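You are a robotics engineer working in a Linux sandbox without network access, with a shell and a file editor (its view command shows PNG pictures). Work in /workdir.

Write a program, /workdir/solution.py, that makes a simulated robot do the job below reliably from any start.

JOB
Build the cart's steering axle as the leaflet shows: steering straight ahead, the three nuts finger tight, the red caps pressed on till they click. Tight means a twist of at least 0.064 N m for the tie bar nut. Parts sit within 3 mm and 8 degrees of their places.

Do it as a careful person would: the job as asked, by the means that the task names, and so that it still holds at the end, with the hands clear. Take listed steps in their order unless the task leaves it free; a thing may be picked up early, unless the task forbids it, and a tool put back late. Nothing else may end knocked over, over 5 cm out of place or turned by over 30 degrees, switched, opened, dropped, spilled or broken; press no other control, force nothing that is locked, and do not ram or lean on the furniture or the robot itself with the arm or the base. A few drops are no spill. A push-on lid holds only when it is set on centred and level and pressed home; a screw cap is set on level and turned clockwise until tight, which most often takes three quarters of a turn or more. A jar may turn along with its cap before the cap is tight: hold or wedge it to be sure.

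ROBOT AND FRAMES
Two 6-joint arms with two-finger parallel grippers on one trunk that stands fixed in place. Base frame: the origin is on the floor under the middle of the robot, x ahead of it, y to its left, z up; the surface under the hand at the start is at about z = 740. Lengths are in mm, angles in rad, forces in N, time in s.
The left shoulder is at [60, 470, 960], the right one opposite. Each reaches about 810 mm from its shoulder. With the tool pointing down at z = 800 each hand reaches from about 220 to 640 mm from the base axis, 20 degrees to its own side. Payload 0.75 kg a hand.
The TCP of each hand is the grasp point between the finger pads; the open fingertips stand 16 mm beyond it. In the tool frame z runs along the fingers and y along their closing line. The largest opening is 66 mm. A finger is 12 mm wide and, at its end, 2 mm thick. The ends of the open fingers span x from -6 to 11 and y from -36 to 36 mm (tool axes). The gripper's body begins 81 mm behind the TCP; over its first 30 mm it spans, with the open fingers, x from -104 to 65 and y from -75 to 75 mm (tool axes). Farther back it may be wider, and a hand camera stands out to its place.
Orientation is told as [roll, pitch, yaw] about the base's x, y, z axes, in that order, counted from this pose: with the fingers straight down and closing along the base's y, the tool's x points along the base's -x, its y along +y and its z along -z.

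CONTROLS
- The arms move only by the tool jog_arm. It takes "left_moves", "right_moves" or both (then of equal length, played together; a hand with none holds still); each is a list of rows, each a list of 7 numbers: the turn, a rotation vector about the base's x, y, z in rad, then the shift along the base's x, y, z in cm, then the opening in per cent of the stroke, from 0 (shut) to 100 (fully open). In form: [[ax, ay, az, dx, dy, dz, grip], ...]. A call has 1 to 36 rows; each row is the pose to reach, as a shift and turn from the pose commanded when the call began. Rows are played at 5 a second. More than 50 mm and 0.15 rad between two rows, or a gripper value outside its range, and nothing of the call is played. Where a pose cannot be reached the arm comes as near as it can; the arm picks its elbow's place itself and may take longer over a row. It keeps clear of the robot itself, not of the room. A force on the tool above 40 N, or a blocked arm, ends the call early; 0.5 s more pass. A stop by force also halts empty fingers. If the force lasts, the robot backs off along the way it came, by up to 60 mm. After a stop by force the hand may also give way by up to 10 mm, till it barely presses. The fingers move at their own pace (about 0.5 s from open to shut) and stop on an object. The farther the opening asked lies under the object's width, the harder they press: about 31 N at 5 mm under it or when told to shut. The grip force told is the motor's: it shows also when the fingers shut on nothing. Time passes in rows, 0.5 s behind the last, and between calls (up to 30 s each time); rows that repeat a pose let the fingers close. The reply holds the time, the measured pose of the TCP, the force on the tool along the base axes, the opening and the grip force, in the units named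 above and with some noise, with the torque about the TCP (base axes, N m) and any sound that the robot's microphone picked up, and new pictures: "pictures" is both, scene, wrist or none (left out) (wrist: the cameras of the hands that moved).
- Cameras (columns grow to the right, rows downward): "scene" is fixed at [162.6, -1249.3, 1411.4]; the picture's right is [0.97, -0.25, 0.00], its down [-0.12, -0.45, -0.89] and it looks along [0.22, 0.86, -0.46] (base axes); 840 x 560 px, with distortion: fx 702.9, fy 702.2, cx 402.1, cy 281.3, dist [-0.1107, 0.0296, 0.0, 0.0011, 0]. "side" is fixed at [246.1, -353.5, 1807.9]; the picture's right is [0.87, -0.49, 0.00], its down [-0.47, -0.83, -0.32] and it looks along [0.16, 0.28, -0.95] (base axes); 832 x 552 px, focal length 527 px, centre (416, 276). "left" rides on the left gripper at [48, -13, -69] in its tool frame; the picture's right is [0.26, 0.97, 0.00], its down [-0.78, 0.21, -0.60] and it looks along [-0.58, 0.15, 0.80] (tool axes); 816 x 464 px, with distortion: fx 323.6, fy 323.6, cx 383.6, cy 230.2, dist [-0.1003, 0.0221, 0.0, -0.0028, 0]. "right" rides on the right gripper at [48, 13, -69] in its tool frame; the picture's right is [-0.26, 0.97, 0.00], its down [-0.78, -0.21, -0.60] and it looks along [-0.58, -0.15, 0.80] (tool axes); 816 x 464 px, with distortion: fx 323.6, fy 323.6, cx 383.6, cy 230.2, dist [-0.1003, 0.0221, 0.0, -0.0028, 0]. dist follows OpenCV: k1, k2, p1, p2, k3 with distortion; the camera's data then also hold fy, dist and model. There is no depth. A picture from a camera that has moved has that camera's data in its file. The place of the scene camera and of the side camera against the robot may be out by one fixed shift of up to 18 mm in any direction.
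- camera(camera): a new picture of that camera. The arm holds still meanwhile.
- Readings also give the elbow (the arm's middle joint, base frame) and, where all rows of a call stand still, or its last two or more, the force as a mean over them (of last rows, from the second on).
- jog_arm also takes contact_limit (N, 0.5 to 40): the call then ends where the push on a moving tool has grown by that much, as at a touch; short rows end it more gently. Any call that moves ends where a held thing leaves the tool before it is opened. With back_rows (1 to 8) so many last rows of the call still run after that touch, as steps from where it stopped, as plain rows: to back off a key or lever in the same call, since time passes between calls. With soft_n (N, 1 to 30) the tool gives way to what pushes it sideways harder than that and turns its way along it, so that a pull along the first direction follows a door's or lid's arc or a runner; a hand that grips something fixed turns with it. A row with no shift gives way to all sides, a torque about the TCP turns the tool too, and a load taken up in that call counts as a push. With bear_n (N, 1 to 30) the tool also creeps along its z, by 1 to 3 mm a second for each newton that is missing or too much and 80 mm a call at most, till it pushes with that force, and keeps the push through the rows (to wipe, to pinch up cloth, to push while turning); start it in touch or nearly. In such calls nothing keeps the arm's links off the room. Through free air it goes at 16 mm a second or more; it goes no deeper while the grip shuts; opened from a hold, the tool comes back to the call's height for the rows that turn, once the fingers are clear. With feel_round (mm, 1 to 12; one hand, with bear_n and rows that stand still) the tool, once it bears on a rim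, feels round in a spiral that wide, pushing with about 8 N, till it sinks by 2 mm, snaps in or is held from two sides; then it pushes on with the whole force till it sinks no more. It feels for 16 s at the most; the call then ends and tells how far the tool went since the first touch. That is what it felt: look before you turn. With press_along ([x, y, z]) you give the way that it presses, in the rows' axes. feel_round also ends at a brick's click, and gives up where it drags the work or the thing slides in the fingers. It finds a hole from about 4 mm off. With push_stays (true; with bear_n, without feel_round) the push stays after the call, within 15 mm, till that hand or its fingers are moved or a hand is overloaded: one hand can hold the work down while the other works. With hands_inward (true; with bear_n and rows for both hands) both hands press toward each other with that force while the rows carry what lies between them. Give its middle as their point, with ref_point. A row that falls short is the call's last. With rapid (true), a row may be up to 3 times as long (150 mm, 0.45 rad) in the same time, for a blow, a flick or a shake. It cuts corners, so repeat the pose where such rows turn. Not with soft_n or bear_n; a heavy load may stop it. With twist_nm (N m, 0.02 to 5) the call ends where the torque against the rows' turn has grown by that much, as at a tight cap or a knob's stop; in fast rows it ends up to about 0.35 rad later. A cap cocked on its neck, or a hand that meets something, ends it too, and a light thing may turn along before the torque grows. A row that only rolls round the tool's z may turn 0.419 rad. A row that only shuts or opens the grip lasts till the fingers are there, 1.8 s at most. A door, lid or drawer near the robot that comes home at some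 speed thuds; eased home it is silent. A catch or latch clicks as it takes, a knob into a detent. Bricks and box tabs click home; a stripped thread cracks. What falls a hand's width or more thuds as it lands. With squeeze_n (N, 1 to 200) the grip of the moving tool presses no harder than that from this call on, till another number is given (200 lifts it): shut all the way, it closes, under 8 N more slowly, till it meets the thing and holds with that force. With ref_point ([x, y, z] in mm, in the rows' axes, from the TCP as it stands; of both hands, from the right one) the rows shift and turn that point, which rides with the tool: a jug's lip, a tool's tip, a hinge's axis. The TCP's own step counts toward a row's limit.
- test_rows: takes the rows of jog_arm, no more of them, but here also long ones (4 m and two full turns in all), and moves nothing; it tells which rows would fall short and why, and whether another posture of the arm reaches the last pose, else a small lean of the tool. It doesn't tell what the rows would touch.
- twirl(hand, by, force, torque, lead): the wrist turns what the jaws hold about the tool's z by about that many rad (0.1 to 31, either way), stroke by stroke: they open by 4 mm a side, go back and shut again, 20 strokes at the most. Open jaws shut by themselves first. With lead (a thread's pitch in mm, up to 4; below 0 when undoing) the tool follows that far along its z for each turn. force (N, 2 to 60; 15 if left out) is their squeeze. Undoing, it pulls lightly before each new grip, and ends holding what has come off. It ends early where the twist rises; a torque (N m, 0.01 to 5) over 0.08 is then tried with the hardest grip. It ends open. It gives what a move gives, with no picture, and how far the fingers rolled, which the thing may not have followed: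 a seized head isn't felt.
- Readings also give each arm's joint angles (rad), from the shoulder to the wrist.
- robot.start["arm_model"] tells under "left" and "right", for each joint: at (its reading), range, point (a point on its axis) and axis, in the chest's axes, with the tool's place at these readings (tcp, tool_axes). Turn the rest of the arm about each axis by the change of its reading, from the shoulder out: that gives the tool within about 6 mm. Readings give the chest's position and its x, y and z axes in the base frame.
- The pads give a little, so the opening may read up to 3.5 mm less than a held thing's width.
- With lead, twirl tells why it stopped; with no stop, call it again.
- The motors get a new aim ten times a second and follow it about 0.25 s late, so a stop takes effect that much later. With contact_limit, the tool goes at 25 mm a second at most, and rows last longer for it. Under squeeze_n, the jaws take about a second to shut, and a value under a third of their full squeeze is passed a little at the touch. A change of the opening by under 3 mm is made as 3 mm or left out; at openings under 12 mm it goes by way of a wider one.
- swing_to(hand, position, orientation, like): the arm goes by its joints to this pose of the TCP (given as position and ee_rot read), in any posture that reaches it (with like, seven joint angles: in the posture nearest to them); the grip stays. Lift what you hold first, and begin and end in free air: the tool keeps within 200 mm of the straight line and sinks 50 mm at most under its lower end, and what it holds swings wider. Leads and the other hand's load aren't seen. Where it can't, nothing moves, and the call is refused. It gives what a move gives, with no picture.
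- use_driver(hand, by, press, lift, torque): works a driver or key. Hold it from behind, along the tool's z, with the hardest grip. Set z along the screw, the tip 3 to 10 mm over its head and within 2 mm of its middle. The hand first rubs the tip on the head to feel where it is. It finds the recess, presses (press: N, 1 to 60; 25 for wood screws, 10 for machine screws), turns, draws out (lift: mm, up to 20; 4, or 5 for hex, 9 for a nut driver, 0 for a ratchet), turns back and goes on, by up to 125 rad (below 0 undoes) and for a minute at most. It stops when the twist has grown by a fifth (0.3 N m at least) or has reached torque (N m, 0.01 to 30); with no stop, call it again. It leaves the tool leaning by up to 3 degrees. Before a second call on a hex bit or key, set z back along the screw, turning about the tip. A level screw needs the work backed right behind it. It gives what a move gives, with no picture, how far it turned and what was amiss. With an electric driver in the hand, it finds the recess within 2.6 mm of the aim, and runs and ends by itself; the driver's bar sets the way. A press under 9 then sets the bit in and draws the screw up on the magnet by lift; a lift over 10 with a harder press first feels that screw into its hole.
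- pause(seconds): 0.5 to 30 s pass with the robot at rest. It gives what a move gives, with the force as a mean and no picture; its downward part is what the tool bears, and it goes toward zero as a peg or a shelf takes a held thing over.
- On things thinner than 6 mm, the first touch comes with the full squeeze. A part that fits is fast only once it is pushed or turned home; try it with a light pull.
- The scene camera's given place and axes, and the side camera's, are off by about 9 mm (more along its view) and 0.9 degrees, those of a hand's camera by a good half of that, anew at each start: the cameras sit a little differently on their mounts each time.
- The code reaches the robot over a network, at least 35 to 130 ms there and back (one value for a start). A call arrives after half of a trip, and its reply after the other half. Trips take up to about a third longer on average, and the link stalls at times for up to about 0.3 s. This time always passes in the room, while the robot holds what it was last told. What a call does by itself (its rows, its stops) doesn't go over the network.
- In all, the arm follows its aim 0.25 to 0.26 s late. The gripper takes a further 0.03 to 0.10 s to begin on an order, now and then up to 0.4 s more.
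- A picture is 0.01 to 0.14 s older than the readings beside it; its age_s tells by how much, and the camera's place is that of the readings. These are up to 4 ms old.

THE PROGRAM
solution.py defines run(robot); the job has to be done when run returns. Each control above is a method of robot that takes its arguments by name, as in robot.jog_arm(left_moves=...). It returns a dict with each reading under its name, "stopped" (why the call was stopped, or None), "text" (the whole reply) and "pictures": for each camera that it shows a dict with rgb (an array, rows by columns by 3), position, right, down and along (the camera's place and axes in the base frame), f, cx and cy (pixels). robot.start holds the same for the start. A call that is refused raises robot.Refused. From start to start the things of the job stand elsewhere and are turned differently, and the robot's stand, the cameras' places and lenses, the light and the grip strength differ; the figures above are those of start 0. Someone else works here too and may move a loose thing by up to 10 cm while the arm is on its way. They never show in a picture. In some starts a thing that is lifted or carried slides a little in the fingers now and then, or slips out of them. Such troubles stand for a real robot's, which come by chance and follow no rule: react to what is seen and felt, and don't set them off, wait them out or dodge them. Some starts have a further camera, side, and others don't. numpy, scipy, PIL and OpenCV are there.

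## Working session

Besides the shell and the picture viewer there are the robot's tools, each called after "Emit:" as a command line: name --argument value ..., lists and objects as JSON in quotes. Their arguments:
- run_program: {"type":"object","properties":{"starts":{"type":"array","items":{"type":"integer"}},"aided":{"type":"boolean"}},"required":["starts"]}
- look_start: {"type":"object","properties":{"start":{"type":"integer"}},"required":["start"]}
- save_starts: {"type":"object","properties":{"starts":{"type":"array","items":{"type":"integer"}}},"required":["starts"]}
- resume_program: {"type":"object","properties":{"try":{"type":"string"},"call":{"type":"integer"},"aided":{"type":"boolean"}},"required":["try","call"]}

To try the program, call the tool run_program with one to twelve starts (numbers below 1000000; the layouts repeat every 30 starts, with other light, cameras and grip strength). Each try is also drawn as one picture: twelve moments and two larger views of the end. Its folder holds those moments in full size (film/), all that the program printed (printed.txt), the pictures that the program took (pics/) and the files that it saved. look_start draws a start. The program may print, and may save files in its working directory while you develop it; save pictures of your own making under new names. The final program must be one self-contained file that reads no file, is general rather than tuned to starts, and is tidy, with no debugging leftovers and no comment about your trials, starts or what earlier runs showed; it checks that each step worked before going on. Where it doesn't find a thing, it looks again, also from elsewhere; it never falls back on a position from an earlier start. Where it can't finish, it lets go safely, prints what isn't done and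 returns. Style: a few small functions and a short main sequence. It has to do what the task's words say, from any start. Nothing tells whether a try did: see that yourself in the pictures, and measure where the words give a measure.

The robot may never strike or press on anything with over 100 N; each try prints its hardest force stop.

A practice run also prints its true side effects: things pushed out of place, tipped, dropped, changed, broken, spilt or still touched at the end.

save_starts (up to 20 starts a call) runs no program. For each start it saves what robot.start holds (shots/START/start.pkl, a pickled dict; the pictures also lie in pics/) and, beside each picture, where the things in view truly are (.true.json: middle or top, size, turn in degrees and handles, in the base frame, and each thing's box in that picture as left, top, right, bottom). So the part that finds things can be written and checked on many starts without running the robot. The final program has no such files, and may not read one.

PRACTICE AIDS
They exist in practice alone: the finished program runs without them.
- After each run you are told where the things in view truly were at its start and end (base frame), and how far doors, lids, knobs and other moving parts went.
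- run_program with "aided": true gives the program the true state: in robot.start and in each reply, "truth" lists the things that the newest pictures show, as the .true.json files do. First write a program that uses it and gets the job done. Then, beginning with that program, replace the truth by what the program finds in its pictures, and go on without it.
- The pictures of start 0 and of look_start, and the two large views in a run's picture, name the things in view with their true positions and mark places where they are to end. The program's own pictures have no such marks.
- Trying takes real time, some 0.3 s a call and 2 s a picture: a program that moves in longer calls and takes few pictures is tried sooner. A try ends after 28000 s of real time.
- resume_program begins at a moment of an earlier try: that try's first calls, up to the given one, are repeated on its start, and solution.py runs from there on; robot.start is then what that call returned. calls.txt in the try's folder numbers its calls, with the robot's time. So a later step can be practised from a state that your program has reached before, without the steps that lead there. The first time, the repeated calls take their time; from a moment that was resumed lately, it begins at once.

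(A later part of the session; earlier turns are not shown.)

Emit:
run_program --starts '[66,70,79,71,75,78,80,81,83,84,73,76]' --aided true

```text
start 66: the program ran to its end; ended at 2255 s after 1028 calls; force stops 0; side effects: none; picture: runs/029_start66/film.png
truly, at the start (base frame, mm): left steering knuckle middle [529.0, 215.0, 768.0], turned 117.0 degrees; right steering knuckle middle [613.0, -417.0, 768.0], turned -97.0 degrees; steering yoke middle [421.0, -521.0, 756.0], turned 110.0 degrees; steering tie bar middle [581.0, -50.0, 768.0], turned -90.0 degrees; thrust collar middle [618.0, 169.0, 752.0], turned 95.0 degrees; link spacer middle [601.0, 76.0, 757.0], turned -153.0 degrees; tie bar washer middle [385.0, -282.0, 762.0], turned -90.0 degrees; thrust collar middle [285.0, 272.0, 751.0], turned -64.0 degrees; link spacer middle [441.0, 264.0, 757.0], turned -15.0 degrees; tie bar washer middle [385.0, -334.0, 762.0], turned -90.0 degrees; thrust collar middle [321.0, 388.0, 744.0], turned 145.0 degrees; link spacer middle [322.0, 348.0, 757.0], turned 6.0 degrees; tie bar washer middle [385.0, -386.0, 762.0], turned -90.0 degrees; drawbar pin middle [284.0, -75.0, 762.0], turned -130.0 degrees; tie bar nut middle [497.0, -407.0, 756.0], turned -98.0 degrees; kingpin cap middle [339.0, -38.0, 759.0], turned -48.0 degrees
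truly, at the end (base frame, mm): left steering knuckle middle [466.0, 117.0, 800.0], turned -91.0 degrees; right steering knuckle middle [467.0, -217.0, 800.0], turned -90.0 degrees; steering yoke middle [426.0, -50.0, 801.0], turned -91.0 degrees; steering tie bar middle [508.0, -50.0, 801.0], turned -90.0 degrees; thrust collar middle [427.0, 90.0, 781.0], turned 11.0 degrees; link spacer middle [507.0, 89.0, 794.0], turned 114.0 degrees; tie bar washer middle [508.0, -190.0, 804.0], turned -86.0 degrees; thrust collar middle [428.0, -50.0, 781.0], turned 121.0 degrees; link spacer middle [508.0, -189.0, 794.0], turned -81.0 degrees; tie bar washer middle [508.0, 89.0, 804.0], turned -40.0 degrees; thrust collar middle [428.0, -190.0, 781.0], turned 88.0 degrees; link spacer middle [508.0, -51.0, 794.0], turned -21.0 degrees; tie bar washer middle [508.0, -51.0, 804.0], turned -65.0 degrees; drawbar pin middle [351.0, -48.0, 784.0], turned -127.0 degrees; tie bar nut middle [508.0, -190.0, 809.0], turned -58.0 degrees; kingpin cap middle [428.0, 90.0, 825.0], turned -37.0 degrees
.6   1.46 -0.21 -0.02 -0.08]
[971 2136s] gripped [ 0.94  0.59  1.36 -0.17 -0.13 -0.1 ] 32.3 of 32.0
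[972 2137s] track yoke 0.58 [-0.28  0.41  0.47] -47.4
[972 2137s] steer -47.1 [4.4, 5.0, -0.5] 32.3
[973 2139s] track yoke 0.57 [-0.5   0.1   0.53] -30.7
[973 2139s] steer -29.9 [4.7, 5.1, 0.2] 32.3
[974 2141s] track yoke 0.63 [0.16 0.06 0.73] -13.8
[974 2141s] steer -12.8 [4.6, 6.4, -0.5] 32.3
[975 2143s] track yoke 0.71 [-0.41 -0.31  0.72] -2.2
[975 2143s] steer -0.7 [2.7, 3.7, 0.0] 32.3
[976 2144s] track yoke 0.7 [-0.18 -0.15  0.66] 0.2
[976 2144s] steer 1.5 [4.4, 6.8, -0.1] 32.3
[980 2151s] track right knuckle 0.52 [-0.45  0.03  0.8 ] -0.6
[982 2157s] track left knuckle 0.69 [-0.33 -0.21 -0.47] -0.2
[984 2164s] track yoke 0.72 [-0.08 -0.03  0.13] 0.8
[985 2166s] track right knuckle 0.55 [-0.3   0.09  0.44] -0.6
[987 2173s] track left knuckle 0.68 [-0.3  -0.21 -0.31] -0.3
[987 2173s] MARK drawbar pin
[991 2189s] examine drawbar pin 0.88 [-143.9   -25.11    9.95] moved [ 0.1   0.05 -0.1 ] tilt 0
[991 2189s] plan right 0.3 True [-78.    -0.27   6.7 ] tilt 0
[994 2193s] at grasp [ 0.4   1.14  0.56  0.03 -0.02 -0.25]
[995 2195s] gripped [ 0.51  1.62  0.47  0.13 -0.1   0.09] 18.6 of 20.0
[996 2196s] in hand 0.83 18.6 [-0.22  0.51 -0.44] [-0.04  2.57  0.08]
[998 2199s] in hand 0.93 18.6 [0.06 0.06 0.41] [ 0.1  -0.33  0.01]
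[998 2199s] track yoke 0.65 [-0.09 -0.04 -0.1 ] 0.1
[1002 2204s] lined up [0. 0.] [-0.07 -0.77 32.27  0.04  0.13  0.  ]
[1003 2205s] threading [-0.05  1.32 23.69 -0.   -0.33 -0.07] rise 30 [0.0, -1.2, 0.5]
[1004 2206s] down 0 [ 0.24  1.79  9.39  0.04 -0.27 -0.09] [-0.3, 0.5, 0.9]
[1005 2207s] down 0 [ 0.34  2.78  2.38  0.07 -0.31 -0.13] [-1.0, 0.5, 3.6]
[1008 2211s] track yoke 0.63 [0.13 0.16 0.19] -2.0
[1008 2211s] seat drawbar pin 0.96 0.94 [ 0.45 -0.09  3.49]
[1008 2211s] MARK set_steering
[1009 2214s] track yoke 0.72 [-0.12  0.24  0.22] -1.8
[1013 2220s] at grasp [0.19 0.69 0.33 0.1  0.25 0.31]
[1014 2222s] gripped [ 0.17  0.39  0.01 -0.01  0.36  0.54] 21.7 of 22.0
[1015 2223s] track right knuckle 0.43 [ 0.17 -0.07 -0.17] 0.1
[1015 2223s] steer 0.2 [-2.8, -1.2, 0.9] 21.7
[1019 2229s] track right knuckle 0.58 [-0.03  0.19  0.33] 0.0
[1021 2235s] track left knuckle 0.71 [ 0.23 -0.48  0.04] -0.2
[1023 2242s] track yoke 0.74 [-0.11  0.16  0.36] -0.6
[1024 2244s] track right knuckle 0.59 [-0.23  0.22  0.13] 0.2
[1026 2251s] track left knuckle 0.63 [-0.18 -0.23 -0.3 ] -0.5
The steering axle is built.
[1028 2255s] MARK end
real s 4367 cpu s 304

start 70: the program ran to its end; ended at 2657 s after 1115 calls; force stops 0; side effects: none; picture: runs/029_start70/film.png
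truly, at the start (base frame, mm): left steering knuckle middle [576.0, 204.0, 768.0], turned 15.0 degrees; right steering knuckle middle [522.0, -345.0, 768.0], turned -90.0 degrees; steering yoke middle [560.0, -432.0, 768.0], turned -90.0 degrees; steering tie bar middle [581.0, -50.0, 768.0], turned -90.0 degrees; thrust collar middle [504.0, -56.0, 756.0], turned -178.0 degrees; link spacer middle [298.0, 214.0, 757.0], turned 140.0 degrees; tie bar washer middle [385.0, -282.0, 762.0], turned -90.0 degrees; thrust collar middle [332.0, -53.0, 756.0], turned 21.0 degrees; link spacer middle [412.0, 258.0, 757.0], turned -146.0 degrees; tie bar washer middle [385.0, -334.0, 762.0], turned -90.0 degrees; thrust collar middle [349.0, 391.0, 744.0], turned 42.0 degrees; link spacer middle [312.0, 296.0, 757.0], turned -68.0 degrees; tie bar washer middle [385.0, -386.0, 762.0], turned -90.0 degrees; drawbar pin middle [278.0, -41.0, 762.0], turned 41.0 degrees; tie bar nut middle [551.0, -489.0, 744.0], turned -92.0 degrees; kingpin cap middle [527.0, 103.0, 759.0], turned -161.0 degrees
truly, at the end (base frame, mm): left steering knuckle middle [470.0, 66.0, 800.0], turned -155.0 degrees; right steering knuckle middle [420.0, -237.0, 800.0], turned -154.0 degrees; steering yoke middle [427.0, -48.0, 801.0], turned -155.0 degrees; steering tie bar middle [462.0, -122.0, 801.0], turned -90.0 degrees; thrust collar middle [428.0, -50.0, 781.0], turned 142.0 degrees; link spacer middle [462.0, -123.0, 794.0], turned 91.0 degrees; tie bar washer middle [462.0, 17.0, 804.0], turned -11.0 degrees; thrust collar middle [428.0, -191.0, 781.0], turned -21.0 degrees; tie bar washer middle [462.0, -263.0, 804.0], turned -81.0 degrees; thrust collar middle [429.0, 90.0, 781.0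], turned 62.0 degrees; link spacer middle [463.0, -262.0, 794.0], turned 128.0 degrees; tie bar washer middle [456.0, -107.0, 804.0], turned 44.0 degrees; drawbar pin middle [278.0, -41.0, 762.0], turned 41.0 degrees; tie bar nut middle [462.0, -123.0, 809.0], turned -17.0 degrees; kingpin cap middle [428.0, 90.0, 825.0], turned -145.0 degrees; tie bar nut middle [289.0, -371.0, 747.0], turned 92.0 degrees
t [180. 200.   5.]
[1049 2440s] seek nut [-45. 150.   5.]
[1051 2446s] seek nut [-95. 500.  -7.]
[1051 2446s] identify nut [180. 418.] [190. 403.  -8.] -0.57 0
[1054 2455s] seek nut [   5. -500.   -7.]
[1056 2462s] seek nut [  30. -100.    5.]
[1059 2471s] seek nut [ 205. -325.   -7.]
[1061 2480s] seek nut [-170.    0.   -7.]
Trying again, as no nut is to be found.
[1061 2480s] MARK nut
[1063 2488s] seek nut [-139. -318.   -0.]
[1063 2488s] identify nut [-138. -320.] [-139. -318.   -6.] 0.9 101
[1066 2502s] examine nut 0.8 [-138.89 -317.75   -5.39] moved [0.24 0.32 0.16] tilt 90
[1066 2502s] plan right 27.8 False [-104.   -360.07    6.7 ] tilt 5
[1069 2507s] at grasp [ 0.2   0.02  1.17  0.2  -0.21 -0.11]
[1070 2508s] gripped [-0.37  0.53  0.97  0.31 -0.2  -0.22] 0.0 of 14.6
Trying again, as the fingers have missed the nut.
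[1073 2513s] MARK nut
[1075 2520s] seek nut [-139. -317.   -0.]
[1075 2520s] identify nut [-138. -320.] [-139. -321.   -5.] 0.27 90
[1077 2527s] examine nut 0.74 [-139.17 -321.65   -5.04] moved [ 0.21 -0.64 -0.3 ] tilt 90
[1079 2532s] examine nut 0.73 [-138.94 -321.28   -5.  ] moved [0.23 0.37 0.04] tilt 90
Trying again, as no hand can take the nut.
[1079 2532s] MARK nut
[1081 2539s] seek nut [-139. -321.   -0.]
[1081 2539s] identify nut [-138. -320.] [-140. -322.   -5.] 0.81 90
[1083 2545s] seek nut [-139. -321.   -0.]
[1083 2545s] identify nut [-138. -320.] [-140. -321.   -5.] 0.72 90
[1083 2545s] identify nut [-138. -416.] [-141. -401.    4.] -0.67 0
[1083 2545s] identify nut [-138. -224.] [-103. -226.    4.] -0.12 0
[1085 2556s] seek nut [80. 50.  5.]
[1085 2556s] identify nut [-138. -320.] [-139. -322.   -7.] 0.66 97
[1087 2564s] seek nut [ 130. -425.   -7.]
[1089 2570s] seek nut [  55. -125.    5.]
[1091 2578s] seek nut [-95.  50.   5.]
[1094 2588s] seek nut [ 80. 375.   5.]
[1096 2594s] seek nut [155. 225.   5.]
[1098 2601s] seek nut [-95. 450.  -7.]
[1098 2601s] identify nut [180. 418.] [190. 409.  -8.] -0.75 0
[1100 2607s] seek nut [-145.  275.   -7.]
[1100 2607s] identify nut [180. 418.] [190. 407.  -8.] -0.5 0
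[1102 2614s] seek nut [205. 475.  -7.]
[1105 2622s] seek nut [   5. -500.   -7.]
[1107 2630s] seek nut [  80. -275.    5.]
[1109 2636s] seek nut [205. -50.  -7.]
[1111 2643s] seek nut [ 205. -525.   -7.]
[1113 2652s] seek nut [-20. -50.   5.]
Trying again, as no nut is to be found.
Stopped, as no nut is to be found. Not done: the nuts, the drawbar pin, steering straight ahead.
[1115 2657s] MARK end
real s 4390 cpu s 335

start 79: the program ran to its end; ended at 1777 s after 885 calls; force stops 0; side effects: none; picture: runs/029_start79/film.png
truly, at the start (base frame, mm): left steering knuckle middle [550.0, 244.0, 768.0], turned -21.0 degrees; right steering knuckle middle [486.0, -308.0, 768.0], turned 129.0 degrees; steering yoke middle [447.0, -499.0, 765.0], turned -172.0 degrees; steering tie bar middle [581.0, -50.0, 768.0], turned -90.0 degrees; thrust collar middle [339.0, -54.0, 756.0], turned -32.0 degrees; link spacer middle [353.0, 241.0, 757.0], turned 5.0 degrees; tie bar washer middle [385.0, -282.0, 762.0], turned -90.0 degrees; thrust collar middle [288.0, 118.0, 752.0], turned 78.0 degrees; link spacer middle [584.0, 138.0, 757.0], turned -46.0 degrees; tie bar washer middle [385.0, -334.0, 762.0], turned -90.0 degrees; thrust collar middle [286.0, 359.0, 751.0], turned 35.0 degrees; link spacer middle [383.0, 388.0, 745.0], turned -153.0 degrees; tie bar washer middle [385.0, -386.0, 762.0], turned -90.0 degrees; drawbar pin middle [303.0, -221.0, 774.0], turned -36.0 degrees; tie bar nut middle [326.0, -481.0, 744.0], turned 42.0 degrees; kingpin cap middle [502.0, 127.0, 759.0], turned -65.0 degrees
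truly, at the end (base frame, mm): left steering knuckle middle [467.0, 117.0, 800.0], turned -91.0 degrees; right steering knuckle middle [467.0, -217.0, 800.0], turned -90.0 degrees; steering yoke middle [426.0, -50.0, 801.0], turned -90.0 degrees; steering tie bar middle [508.0, -50.0, 801.0], turned -90.0 degrees; thrust collar middle [429.0, -190.0, 781.0], turned -82.0 degrees; link spacer middle [509.0, -190.0, 794.0], turned -50.0 degrees; tie bar washer middle [508.0, -51.0, 804.0], turned -81.0 degrees; thrust collar middle [428.0, 90.0, 781.0], turned 41.0 degrees; link spacer middle [508.0, 89.0, 794.0], turned 176.0 degrees; tie bar washer middle [509.0, -190.0, 804.0], turned -81.0 degrees; link spacer middle [508.0, -51.0, 794.0], turned -134.0 degrees; tie bar washer middle [508.0, 89.0, 804.0], turned -3.0 degrees; drawbar pin middle [351.0, -50.0, 784.0], turned -23.0 degrees; tie bar nut middle [508.0, -51.0, 809.0], turned 58.0 degrees; kingpin cap middle [428.0, 90.0, 825.0], turned -22.0 degrees; tie bar nut middle [509.0, -189.0, 809.0], turned 124.0 degrees
6 1656s] steer -31.6 [2.1, 2.6, 1.7] 32.2
[827 1658s] track yoke 0.58 [ 0.88 -0.33 -0.47] -15.5
[827 1658s] steer -14.4 [1.5, 1.3, 2.2] 32.2
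[828 1660s] track yoke 0.62 [ 0.81 -0.34 -0.18] -2.0
[828 1660s] steer -0.6 [0.5, 2.3, 0.7] 32.2
[829 1661s] track yoke 0.63 [ 0.72 -0.24 -0.17] 0.1
[829 1661s] steer 1.4 [3.3, 4.3, 0.6] 32.2
[833 1668s] track right knuckle 0.54 [0.21 0.01 1.  ] -0.7
[835 1675s] track left knuckle 0.59 [ 0.17 -0.19 -0.04] -0.7
[837 1682s] track yoke 0.61 [ 0.75 -1.58 -0.07] 0.3
[838 1684s] track right knuckle 0.51 [-0.14 -0.53  0.33] -1.0
[840 1690s] track left knuckle 0.56 [ 0.39 -0.03 -0.12] -0.6
[840 1690s] MARK drawbar pin
[843 1704s] examine drawbar pin 0.98 [-125.12 -170.63   21.93] moved [ 0.51  0.49 -0.15] tilt 0
[843 1704s] plan right 0.3 True [-78.    0.4   6.7] tilt 0
[846 1708s] at grasp [-0.62 -0.95 -0.47 -0.28  0.41 -0.06]
[847 1710s] gripped [-0.93 -0.84 -0.58 -0.31  0.37 -0.12] 18.5 of 20.0
[848 1711s] in hand 0.62 18.5 [ 0.15  0.37 -0.32] [-0.03  2.06 -0.03]
[850 1714s] in hand 0.86 18.5 [-0.04 -0.11  0.52] [ 0.13  0.12 -0.02]
[850 1714s] track yoke 0.57 [ 0.46 -0.43 -0.35] -0.2
[852 1717s] lined up [0. 0.] [-0.06  0.7  32.02  0.14  0.03  0.1 ]
[853 1718s] threading [ 1.83  3.22 29.8   0.7  -0.61  0.17] rise 30 [0.0, 0.0, 7.2]
[855 1720s] in hand 0.91 18.5 [-0.35  0.37  0.14] [-0.06  0.59 -0.05]
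[855 1720s] track yoke 0.56 [ 0.15 -0.16 -0.49] -1.3
[859 1725s] lined up [ 0. -1.] [ 0.07 -1.85 33.03 -0.07  0.02  0.13]
[860 1726s] threading [ 0.76  1.75 24.85  0.66 -0.52  0.06] rise 30 [0.0, 0.3, 0.7]
[861 1727s] down 0 [ 1.11  2.37 11.03  0.65 -0.53 -0.11] [0.2, 0.7, 2.0]
[862 1728s] down 0 [ 1.39  3.8   2.36  0.79 -0.62 -0.09] [0.2, 0.2, 4.2]
[865 1732s] track yoke 0.55 [ 0.06 -0.07 -0.14] -3.9
[865 1732s] seat drawbar pin 0.9 0.96 [ 0.52 -0.14  2.93]
[865 1732s] MARK set_steering
[866 1735s] track yoke 0.61 [-0.12 -0.44  0.29] -2.9
[870 1741s] at grasp [-0.19  0.62  0.03 -0.05  0.4  -0.08]
[871 1743s] gripped [0.71 0.7  0.05 0.   0.17 0.02] 21.6 of 22.0
[872 1744s] track right knuckle 0.42 [ 0.31 -0.49  0.59] 0.2
[872 1744s] steer 0.2 [-3.9, -2.6, 0.3] 21.6
[876 1750s] track right knuckle 0.57 [-0.3  -0.5   0.33] 0.6
[878 1756s] track left knuckle 0.61 [ 0.11 -0.17 -0.21] -0.7
[880 1764s] track yoke 0.66 [ 1.17 -0.29  0.3 ] -0.3
[881 1766s] track right knuckle 0.45 [ 0.55 -0.28  0.44] 0.0
[883 1772s] track left knuckle 0.63 [ 0.18 -0.11  0.16] -0.5
The steering axle is built.
[885 1777s] MARK end
real s 3925 cpu s 239

start 71: the program ran to its end; ended at 2046 s after 987 calls; force stops 0; side effects: none; picture: runs/029_start71/film.png
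truly, at the start (base frame, mm): left steering knuckle middle [493.0, 316.0, 768.0], turned 102.0 degrees; right steering knuckle middle [566.0, -467.0, 756.0], turned -95.0 degrees; steering yoke middle [367.0, -438.0, 763.0], turned 98.0 degrees; steering tie bar middle [581.0, 0.0, 768.0], turned -90.0 degrees; thrust collar middle [345.0, 26.0, 756.0], turned -35.0 degrees; link spacer middle [520.0, 130.0, 757.0], turned 91.0 degrees; tie bar washer middle [385.0, -232.0, 762.0], turned -90.0 degrees; thrust collar middle [414.0, 196.0, 756.0], turned -180.0 degrees; link spacer middle [507.0, 208.0, 757.0], turned 40.0 degrees; tie bar washer middle [385.0, -284.0, 762.0], turned -90.0 degrees; thrust collar middle [460.0, 419.0, 756.0], turned 57.0 degrees; link spacer middle [367.0, 410.0, 757.0], turned -139.0 degrees; tie bar washer middle [385.0, -336.0, 762.0], turned -90.0 degrees; drawbar pin middle [294.0, -142.0, 774.0], turned 17.0 degrees; tie bar nut middle [533.0, -358.0, 756.0], turned -51.0 degrees; kingpin cap middle [404.0, 308.0, 759.0], turned 60.0 degrees
truly, at the end (base frame, mm): left steering knuckle middle [467.0, 167.0, 800.0], turned -91.0 degrees; right steering knuckle middle [466.0, -168.0, 800.0], turned -90.0 degrees; steering yoke middle [426.0, 0.0, 801.0], turned -91.0 degrees; steering tie bar middle [508.0, -1.0, 801.0], turned -90.0 degrees; thrust collar middle [428.0, -140.0, 781.0], turned -43.0 degrees; link spacer middle [507.0, 138.0, 794.0], turned 64.0 degrees; tie bar washer middle [508.0, 139.0, 804.0], turned -28.0 degrees; thrust collar middle [428.0, 0.0, 781.0], turned 14.0 degrees; link spacer middle [507.0, -140.0, 794.0], turned -63.0 degrees; tie bar washer middle [508.0, -141.0, 804.0], turned -98.0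 degrees; thrust collar middle [428.0, 140.0, 781.0], turned 98.0 degrees; link spacer middle [508.0, -2.0, 794.0], turned -123.0 degrees; tie bar washer middle [508.0, -1.0, 804.0], turned -67.0 degrees; drawbar pin middle [351.0, 1.0, 784.0], turned 19.0 degrees; tie bar nut middle [508.0, 138.0, 809.0], turned -23.0 degrees; kingpin cap middle [428.0, 140.0, 825.0], turned -84.0 degrees
 32.8
[925 1920s] track yoke 0.65 [-0.18  0.47  0.24] -0.3
[925 1920s] steer 2.4 [-4.1, 7.3, 1.3] 32.8
[930 1931s] track right knuckle 0.58 [ 0.1  -0.15 -0.76] -1.7
[932 1938s] track left knuckle 0.6 [-0.6  -0.06 -0.11] -1.5
[933 1941s] track yoke 0.62 [-0.24 -0.78 -0.45] -0.1
[935 1948s] track right knuckle 0.64 [-0.29 -0.15 -0.65] -1.7
[937 1954s] track left knuckle 0.59 [-0.62 -0.01 -0.14] -1.5
[937 1954s] MARK drawbar pin
[940 1967s] examine drawbar pin 0.99 [-134.46 -142.52   22.32] moved [-0.28 -0.58  0.61] tilt 0
[940 1967s] plan right 0.4 True [-78.     0.85   6.7 ] tilt 0
[943 1971s] at grasp [ 0.88  0.99  0.45  0.11 -0.07  0.07]
[944 1972s] gripped [ 0.88  0.89  0.25  0.11 -0.07 -0.04] 18.4 of 20.0
[945 1974s] in hand 0.74 18.4 [ 0.23 -0.28 -0.67] [-0.16 -0.95 -0.  ]
[947 1977s] in hand 0.8 18.4 [-0.24  0.04  0.12] [-0.04  0.06  0.05]
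[947 1977s] track yoke 0.58 [ 0.04 -0.52 -0.22] -0.7
[951 1981s] lined up [0. 0.] [-1.42  1.65 32.92  0.22  0.27  0.01]
[952 1982s] threading [-0.07  2.97 30.23  0.58 -0.29 -0.13] rise 30 [0.4, 1.5, 8.9]
[954 1985s] in hand 0.79 18.4 [-0.09 -0.06  0.17] [ 0.04 -0.32  0.01]
[954 1985s] track yoke 0.59 [-0.02 -0.64 -0.32] -1.4
[958 1989s] lined up [ 0.25 -0.5 ] [-0.37 -2.08 32.88 -0.37  0.34  0.08]
[959 1990s] threading [ 1.2   2.02 24.13  0.35 -0.06  0.13] rise 30 [-0.5, 0.7, 0.8]
[960 1992s] down 0 [ 0.79  2.17  9.82  0.44 -0.12  0.18] [-0.2, 0.9, 0.8]
[961 1993s] down 0 [ 1.04  3.85  2.47  0.65 -0.23  0.21] [0.1, 0.6, 5.5]
[964 1997s] track yoke 0.56 [ 0.03 -0.41  0.55] -4.9
[964 1997s] seat drawbar pin 0.77 0.93 [ 0.7  -0.1   3.28]
[964 1997s] MARK set_steering
[965 1999s] track yoke 0.65 [-0.47  0.3  -0.11] -4.6
[969 2006s] at grasp [-1.86 -0.74 -2.25 -0.31  0.26 -0.  ]
[971 2008s] gripped [ 0.24 -0.12 -1.18 -0.21 -0.25  0.12] 21.6 of 22.0
[972 2009s] track right knuckle 0.43 [-0.34 -0.65 -0.08] -0.6
[972 2009s] steer 0.5 [-1.7, -1.4, 1.1] 21.6
[973 2010s] track right knuckle 0.45 [-0.2  -0.56 -0.14] -0.2
[973 2010s] steer 1.5 [-2.5, -2.9, -0.3] 21.6
[974 2012s] track right knuckle 0.45 [-0.43 -0.43 -0.32] 0.2
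[974 2012s] steer 2.4 [-3.6, -3.6, 1.0] 21.6
[978 2018s] track right knuckle 0.5 [-0.09 -0.62 -0.52] 0.2
[980 2024s] track left knuckle 0.55 [0.03 0.32 0.51] -0.7
[981 2027s] track yoke 0.59 [-0.12 -0.53 -0.22] -0.5
[983 2034s] track right knuckle 0.57 [-0.18 -0.37 -0.59] -0.1
[985 2041s] track left knuckle 0.56 [-0.29 -0.05  0.57] -0.7
The steering axle is built.
[987 2046s] MARK end
real s 4358 cpu s 271

start 75: the program ran to its end; ended at 128 s after 40 calls; force stops 0; side effects: none; picture: runs/029_start75/film.png
truly, at the start (base frame, mm): left steering knuckle middle [569.0, 181.0, 768.0], turned 144.0 degrees; right steering knuckle middle [599.0, -393.0, 769.0], turned 108.0 degrees; steering yoke middle [388.0, -571.0, 763.0], turned 130.0 degrees; steering tie bar middle [581.0, -100.0, 768.0], turned -90.0 degrees; thrust collar middle [529.0, 6.0, 756.0], turned -5.0 degrees; link spacer middle [502.0, 70.0, 757.0], turned -110.0 degrees; tie bar washer middle [385.0, -332.0, 762.0], turned -90.0 degrees; thrust collar middle [417.0, 135.0, 756.0], turned -163.0 degrees; link spacer middle [445.0, 217.0, 757.0], turned 58.0 degrees; tie bar washer middle [385.0, -384.0, 762.0], turned -90.0 degrees; thrust collar middle [492.0, 275.0, 756.0], turned -179.0 degrees; link spacer middle [411.0, 316.0, 757.0], turned -104.0 degrees; tie bar washer middle [385.0, -436.0, 762.0], turned -90.0 degrees; drawbar pin middle [503.0, -284.0, 774.0], turned 165.0 degrees; tie bar nut middle [442.0, -404.0, 756.0], turned -20.0 degrees; kingpin cap middle [305.0, 78.0, 759.0], turned 19.0 degrees
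truly, at the end (base frame, mm): left steering knuckle middle [569.0, 181.0, 768.0], turned 144.0 degrees; right steering knuckle middle [599.0, -393.0, 769.0], turned 108.0 degrees; steering yoke middle [388.0, -571.0, 763.0], turned 130.0 degrees; steering tie bar middle [581.0, -100.0, 768.0], turned -90.0 degrees; thrust collar middle [529.0, 6.0, 756.0], turned -5.0 degrees; link spacer middle [502.0, 70.0, 757.0], turned -110.0 degrees; tie bar washer middle [385.0, -332.0, 762.0], turned -90.0 degrees; thrust collar middle [417.0, 135.0, 756.0], turned -163.0 degrees; tie bar washer middle [385.0, -384.0, 762.0], turned -90.0 degrees; thrust collar middle [492.0, 275.0, 756.0], turned -179.0 degrees; link spacer middle [411.0, 316.0, 757.0], turned -104.0 degrees; tie bar washer middle [385.0, -436.0, 762.0], turned -90.0 degrees; drawbar pin middle [503.0, -284.0, 774.0], turned 165.0 degrees; tie bar nut middle [442.0, -404.0, 756.0], turned -20.0 degrees; kingpin cap middle [305.0, 78.0, 759.0], turned 19.0 degrees; tie bar nut middle [294.0, -410.0, 756.0], turned -103.0 degrees
Stopped, as the left camera's pictures do not fit the jig. Not done: finding the parts, the thrust collars, the yoke and the knuckles, the red caps, the spacers, the tie bar, the washers, the nuts, the drawbar pin, steering straight ahead.
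[40 128s] MARK end
real s 149 cpu s 20

start 78: the program ran to its end; ended at 1408 s after 763 calls; force stops 1, the hardest at 57 N; side effects: none; picture: runs/029_start78/film.png
truly, at the start (base frame, mm): left steering knuckle middle [520.0, 260.0, 768.0], turned -113.0 degrees; right steering knuckle middle [501.0, -531.0, 756.0], turned -74.0 degrees; steering yoke middle [501.0, -435.0, 768.0], turned -90.0 degrees; steering tie bar middle [581.0, -50.0, 768.0], turned -90.0 degrees; thrust collar middle [342.0, -97.0, 756.0], turned 118.0 degrees; link spacer middle [504.0, 15.0, 757.0], turned 179.0 degrees; tie bar washer middle [385.0, -282.0, 762.0], turned -90.0 degrees; thrust collar middle [482.0, 148.0, 756.0], turned -30.0 degrees; link spacer middle [360.0, 34.0, 757.0], turned 72.0 degrees; tie bar washer middle [385.0, -334.0, 762.0], turned -90.0 degrees; thrust collar middle [404.0, 377.0, 751.0], turned 146.0 degrees; link spacer middle [310.0, 387.0, 745.0], turned 40.0 degrees; tie bar washer middle [385.0, -386.0, 762.0], turned -90.0 degrees; drawbar pin middle [287.0, -246.0, 762.0], turned -26.0 degrees; tie bar nut middle [344.0, -485.0, 744.0], turned -1.0 degrees; kingpin cap middle [260.0, -78.0, 747.0], turned 116.0 degrees
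truly, at the end (base frame, mm): left steering knuckle middle [468.0, 118.0, 800.0], turned -91.0 degrees; right steering knuckle middle [469.0, -215.0, 816.0], turned -88.0 degrees; steering yoke middle [427.0, -49.0, 801.0], turned -90.0 degrees; steering tie bar middle [582.0, -50.0, 768.0], turned -90.0 degrees; thrust collar middle [440.0, -185.0, 789.0], turned 122.0 degrees; link spacer middle [505.0, 15.0, 757.0], turned 179.0 degrees; tie bar washer middle [386.0, -282.0, 762.0], turned -90.0 degrees; thrust collar middle [429.0, -49.0, 781.0], turned -125.0 degrees; link spacer middle [361.0, 34.0, 757.0], turned 72.0 degrees; tie bar washer middle [386.0, -334.0, 762.0], turned -90.0 degrees; thrust collar middle [429.0, 91.0, 781.0], turned 1.0 degrees; link spacer middle [310.0, 387.0, 745.0], turned 40.0 degrees; tie bar washer middle [386.0, -386.0, 762.0], turned -90.0 degrees; drawbar pin middle [287.0, -246.0, 762.0], turned -26.0 degrees; tie bar nut middle [344.0, -485.0, 744.0], turned -1.0 degrees; kingpin cap middle [260.0, -78.0, 747.0], turned 116.0 degrees
 0.93 [ -71.01 -199.76    6.92] moved [ 0.58 -1.68  0.19] tilt 0
[714 1324s] MARK red cap
[716 1342s] examine red cap 0.88 [ -70.99 -199.63    7.18] moved [0.01 0.13 0.26] tilt 0
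[716 1342s] plan right 1.2 True [  -0.  -140.    64.7] tilt 0
[719 1347s] at grasp [-0.06  0.71 -0.69  0.03  0.09  0.01]
[720 1349s] gripped [ 0.29  1.01 -0.57  0.14  0.06  0.01] 20.6 of 22.0
[721 1350s] in hand 0.82 20.6 [-0.92  1.5   0.73] [-0.28 -0.74  0.1 ]
[724 1359s] in hand 0.75 20.6 [-1.67 -0.35 -0.19] [ 0.1  -0.58  0.01]
[724 1359s] track beam 0.4 [1.02 0.74 0.19] 0.0
[725 1360s] lined up [0. 0.] [-0.19 -0.35 15.15  0.   -0.3  -0.38]
[726 1361s] threading [ 1.74  1.69 13.64  0.63 -1.03 -0.35] rise 10 [-3.9, -3.5, 20.7]
[728 1363s] in hand 0.74 20.6 [-0.77 -0.14 -1.03] [0.02 0.23 0.04]
[728 1363s] track beam 0.4 [1.26 0.6  0.25] 0.0
[730 1366s] lined up [-1.  1.] [-0.32  2.02 14.8   0.33 -0.61  0.13]
[731 1367s] threading [ 0.65  3.34 13.99  0.74 -0.93  0.17] rise 10 [-6.3, -5.5, 20.7]
[733 1369s] in hand 0.72 20.6 [-0.29 -0.08 -0.91] [0.01 0.14 0.02]
[733 1369s] track beam 0.41 [1.02 0.77 0.21] 0.0
[735 1371s] lined up [ 1.25 -1.  ] [ 1.77  0.05 15.42  0.24 -0.41  0.  ]
[736 1372s] threading [ 4.39  2.36 13.87  0.73 -1.03 -0.05] rise 10 [-6.6, -4.5, 22.2]
[738 1375s] in hand 0.73 20.6 [-0.05 -0.2  -0.85] [0.03 0.35 0.05]
[738 1375s] track beam 0.42 [1.19 1.12 0.44] 0.0
[741 1378s] lined up [-1.75 -0.25] [-1.35  0.69 14.57  0.27 -0.4   0.01]
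[742 1379s] threading [-0.24  1.72 13.77  0.5  -0.75  0.3 ] rise 10 [-7.7, -6.9, 21.8]
[744 1381s] in hand 0.73 20.6 [-0.2   0.12 -0.68] [-0.02  0.04 -0.02]
[744 1381s] track beam 0.41 [1.03 0.94 0.22] 0.0
[746 1384s] lined up [ 0. -2.] [-0.17 -0.95 14.59  0.31 -0.33  0.02]
[747 1385s] threading [ 1.76  0.84 13.42  0.83 -1.05  0.13] rise 10 [-4.9, -2.2, 20.1]
[749 1387s] in hand 0.71 20.1 [-0.4   0.16 -0.54] [ 0.02  0.33 -0.03]
[749 1387s] track beam 0.39 [1.16 0.72 0.02] 0.0
[751 1389s] lined up [ 1.   -2.25] [ 1.86 -0.82 14.64  0.18 -0.2   0.03]
[752 1390s] threading [ 3.23  0.41 14.15  0.51 -0.67  0.13] rise 10 [-5.2, -2.9, 22.9]
Trying again, as the red cap does not go on its pin.
Stopped, as the red cap does not go on its pin. Not done: the red caps, the spacers, the tie bar, the washers, the nuts, the drawbar pin, steering straight ahead.
[758 1400s] set down [ 0.2  -0.39 -0.42  0.15  0.22  0.15]
[761 1405s] examine red cap 0.92 [-102.12 -360.8     7.  ] moved [-2.25 -0.47  0.31] tilt 0
[763 1408s] MARK end
real s 2680 cpu s 261

start 80: the program ran to its end; ended at 2198 s after 1070 calls; force stops 0; side effects: none; picture: runs/029_start80/film.png
truly, at the start (base frame, mm): left steering knuckle middle [513.0, 291.0, 768.0], turned 37.0 degrees; right steering knuckle middle [480.0, -331.0, 768.0], turned -154.0 degrees; steering yoke middle [561.0, -497.0, 764.0], turned -116.0 degrees; steering tie bar middle [581.0, -50.0, 768.0], turned -90.0 degrees; thrust collar middle [389.0, 279.0, 756.0], turned 10.0 degrees; link spacer middle [602.0, 168.0, 757.0], turned 74.0 degrees; tie bar washer middle [385.0, -282.0, 762.0], turned -90.0 degrees; thrust collar middle [493.0, 151.0, 756.0], turned -110.0 degrees; link spacer middle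 [319.0, 136.0, 757.0], turned -139.0 degrees; tie bar washer middle [385.0, -334.0, 762.0], turned -90.0 degrees; thrust collar middle [341.0, 384.0, 744.0], turned 36.0 degrees; link spacer middle [304.0, 295.0, 757.0], turned -54.0 degrees; tie bar washer middle [385.0, -386.0, 762.0], turned -90.0 degrees; drawbar pin middle [333.0, -204.0, 774.0], turned -33.0 degrees; tie bar nut middle [312.0, -436.0, 756.0], turned 45.0 degrees; kingpin cap middle [247.0, -111.0, 751.0], turned -84.0 degrees
truly, at the end (base frame, mm): left steering knuckle middle [466.0, 118.0, 800.0], turned -90.0 degrees; right steering knuckle middle [467.0, -216.0, 800.0], turned -89.0 degrees; steering yoke middle [426.0, -49.0, 801.0], turned -90.0 degrees; steering tie bar middle [508.0, -49.0, 801.0], turned -90.0 degrees; thrust collar middle [429.0, -189.0, 781.0], turned -128.0 degrees; link spacer middle [507.0, 90.0, 794.0], turned 98.0 degrees; tie bar washer middle [508.0, -189.0, 804.0], turned -81.0 degrees; thrust collar middle [428.0, 91.0, 781.0], turned -95.0 degrees; link spacer middle [508.0, -50.0, 794.0], turned -135.0 degrees; tie bar washer middle [509.0, -49.0, 804.0], turned -70.0 degrees; thrust collar middle [428.0, -49.0, 781.0], turned 101.0 degrees; link spacer middle [508.0, -188.0, 794.0], turned -123.0 degrees; tie bar washer middle [508.0, 91.0, 804.0], turned -21.0 degrees; drawbar pin middle [351.0, -49.0, 784.0], turned -21.0 degrees; tie bar nut middle [508.0, -50.0, 809.0], turned -178.0 degrees; kingpin cap middle [428.0, -49.0, 825.0], turned 87.0 degrees
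ack yoke 0.63 [0.26 0.3  0.13] -2.0
[1012 2081s] steer -1.7 [1.3, 2.0, -0.3] 32.3
[1013 2082s] track yoke 0.61 [0.3  0.02 0.11] -0.3
[1013 2082s] steer 0.3 [1.5, 2.1, -1.2] 32.3
[1017 2089s] track right knuckle 0.53 [-0.29  0.36  0.1 ] -1.4
[1019 2096s] track left knuckle 0.62 [-0.1   0.57 -0.56] -1.2
[1021 2103s] track yoke 0.62 [ 0.13  0.14 -0.54] -0.2
[1022 2105s] track right knuckle 0.53 [-0.    0.07  0.38] -0.9
[1024 2111s] track left knuckle 0.63 [-0.12  0.47 -0.52] -1.2
[1024 2111s] MARK drawbar pin
[1027 2125s] examine drawbar pin 0.95 [ -95.13 -153.71   21.76] moved [-0.15  0.6  -0.45] tilt 0
[1027 2125s] plan right 0.3 True [-78.     0.29   6.7 ] tilt 0
[1030 2129s] at grasp [-0.49 -0.45 -0.44 -0.32 -0.03 -0.18]
[1031 2130s] gripped [-0.19 -0.15 -0.54 -0.18 -0.21 -0.12] 18.5 of 20.0
[1032 2132s] in hand 0.67 18.5 [-0.34  0.59 -0.01] [0.06 0.83 0.02]
[1034 2135s] in hand 0.81 18.5 [-0.1  -0.02 -0.33] [-0.07  1.21  0.04]
[1034 2135s] track yoke 0.51 [ 0.08  0.62 -0.39] -0.9
[1036 2137s] lined up [0. 0.] [ 0.1   0.22 33.59 -0.14  0.26  0.06]
[1037 2138s] threading [ 1.51  3.94 29.64  0.69 -0.69  0.1 ] rise 30 [-0.2, -0.7, 8.6]
[1039 2140s] in hand 0.78 18.5 [ 0.04 -0.22  0.25] [0.03 0.2  0.04]
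[1039 2140s] track yoke 0.51 [ 0.27  0.46 -0.64] -3.5
[1042 2144s] lined up [-0.5  -1.25] [-0.68 -1.14 32.76  0.06 -0.03 -0.1 ]
[1043 2145s] threading [ 0.17 -1.54 23.36 -0.09 -0.06 -0.1 ] rise 30 [0.4, 0.3, 1.8]
[1044 2146s] down 0 [ 0.19 -1.49  7.94 -0.09 -0.06 -0.09] [1.0, 1.3, 1.1]
[1045 2147s] down 0 [ 0.82 -0.19  2.11  0.35 -0.32  0.03] [0.6, -1.0, 5.5]
[1048 2152s] track yoke 0.5 [ 0.28  0.41 -0.78] -3.8
[1048 2152s] seat drawbar pin 0.83 0.88 [ 0.37 -0.46  2.41]
[1048 2152s] MARK set_steering
[1049 2155s] track yoke 0.58 [-0.27  0.21  0.16] -2.9
[1053 2161s] at grasp [-0.44  0.49 -1.61 -0.33  0.26 -0.09]
[1055 2164s] gripped [ 1.74  0.87  1.5  -0.23  0.08  0.25] 21.4 of 22.0
[1056 2164s] track right knuckle 0.41 [ 0.13  0.26 -0.25] -0.4
[1056 2164s] steer 0.3 [-3.6, -1.8, 3.1] 21.4
[1057 2166s] track right knuckle 0.4 [ 0.24  0.53 -0.15] 0.2
[1057 2166s] steer 1.2 [-6.4, -4.0, 6.5] 21.4
[1061 2172s] track right knuckle 0.54 [ 0.01  0.49 -0.36] 0.7
[1063 2178s] track left knuckle 0.62 [ 0.1   0.71 -0.38] 0.1
[1065 2185s] track yoke 0.66 [ 0.53  0.   -0.32] -0.0
[1066 2187s] track right knuckle 0.52 [-0.09  0.09  0.5 ] 0.9
[1068 2193s] track left knuckle 0.67 [ 0.32  0.72 -0.27] 0.1
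The steering axle is built.
[1070 2198s] MARK end
real s 4594 cpu s 313

start 81: the program ran to its end; ended at 2214 s after 1043 calls; force stops 0; side effects: none; picture: runs/029_start81/film.png
truly, at the start (base frame, mm): left steering knuckle middle [589.0, 271.0, 768.0], turned -81.0 degrees; right steering knuckle middle [560.0, -309.0, 768.0], turned -167.0 degrees; steering yoke middle [562.0, -469.0, 768.0], turned 96.0 degrees; steering tie bar middle [631.0, -50.0, 768.0], turned -90.0 degrees; thrust collar middle [561.0, 25.0, 756.0], turned -56.0 degrees; link spacer middle [368.0, 265.0, 757.0], turned -114.0 degrees; tie bar washer middle [435.0, -282.0, 762.0], turned -90.0 degrees; thrust collar middle [533.0, 186.0, 756.0], turned -21.0 degrees; link spacer middle [410.0, -39.0, 757.0], turned 76.0 degrees; tie bar washer middle [435.0, -334.0, 762.0], turned -90.0 degrees; thrust collar middle [525.0, 365.0, 756.0], turned -156.0 degrees; link spacer middle [462.0, 369.0, 757.0], turned -113.0 degrees; tie bar washer middle [435.0, -386.0, 762.0], turned -90.0 degrees; drawbar pin middle [471.0, -249.0, 774.0], turned 79.0 degrees; tie bar nut middle [490.0, -528.0, 744.0], turned 176.0 degrees; kingpin cap middle [381.0, 226.0, 759.0], turned 165.0 degrees
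truly, at the end (base frame, mm): left steering knuckle middle [517.0, 117.0, 800.0], turned -91.0 degrees; right steering knuckle middle [517.0, -217.0, 800.0], turned -90.0 degrees; steering yoke middle [476.0, -50.0, 801.0], turned -91.0 degrees; steering tie bar middle [558.0, -50.0, 801.0], turned -90.0 degrees; thrust collar middle [478.0, 90.0, 781.0], turned -82.0 degrees; link spacer middle [558.0, -190.0, 794.0], turned 167.0 degrees; tie bar washer middle [559.0, -190.0, 804.0], turned -93.0 degrees; thrust collar middle [478.0, -190.0, 781.0], turned -86.0 degrees; link spacer middle [558.0, -52.0, 794.0], turned 154.0 degrees; tie bar washer middle [558.0, 90.0, 804.0], turned -140.0 degrees; thrust collar middle [478.0, -50.0, 781.0], turned 169.0 degrees; link spacer middle [557.0, 89.0, 794.0], turned 145.0 degrees; tie bar washer middle [558.0, -51.0, 804.0], turned -69.0 degrees; drawbar pin middle [401.0, -48.0, 784.0], turned 104.0 degrees; tie bar nut middle [558.0, -51.0, 809.0], turned -61.0 degrees; kingpin cap middle [478.0, -50.0, 825.0], turned 139.0 degrees
.2 [-5.3, 3.2, -0.1] 21.8
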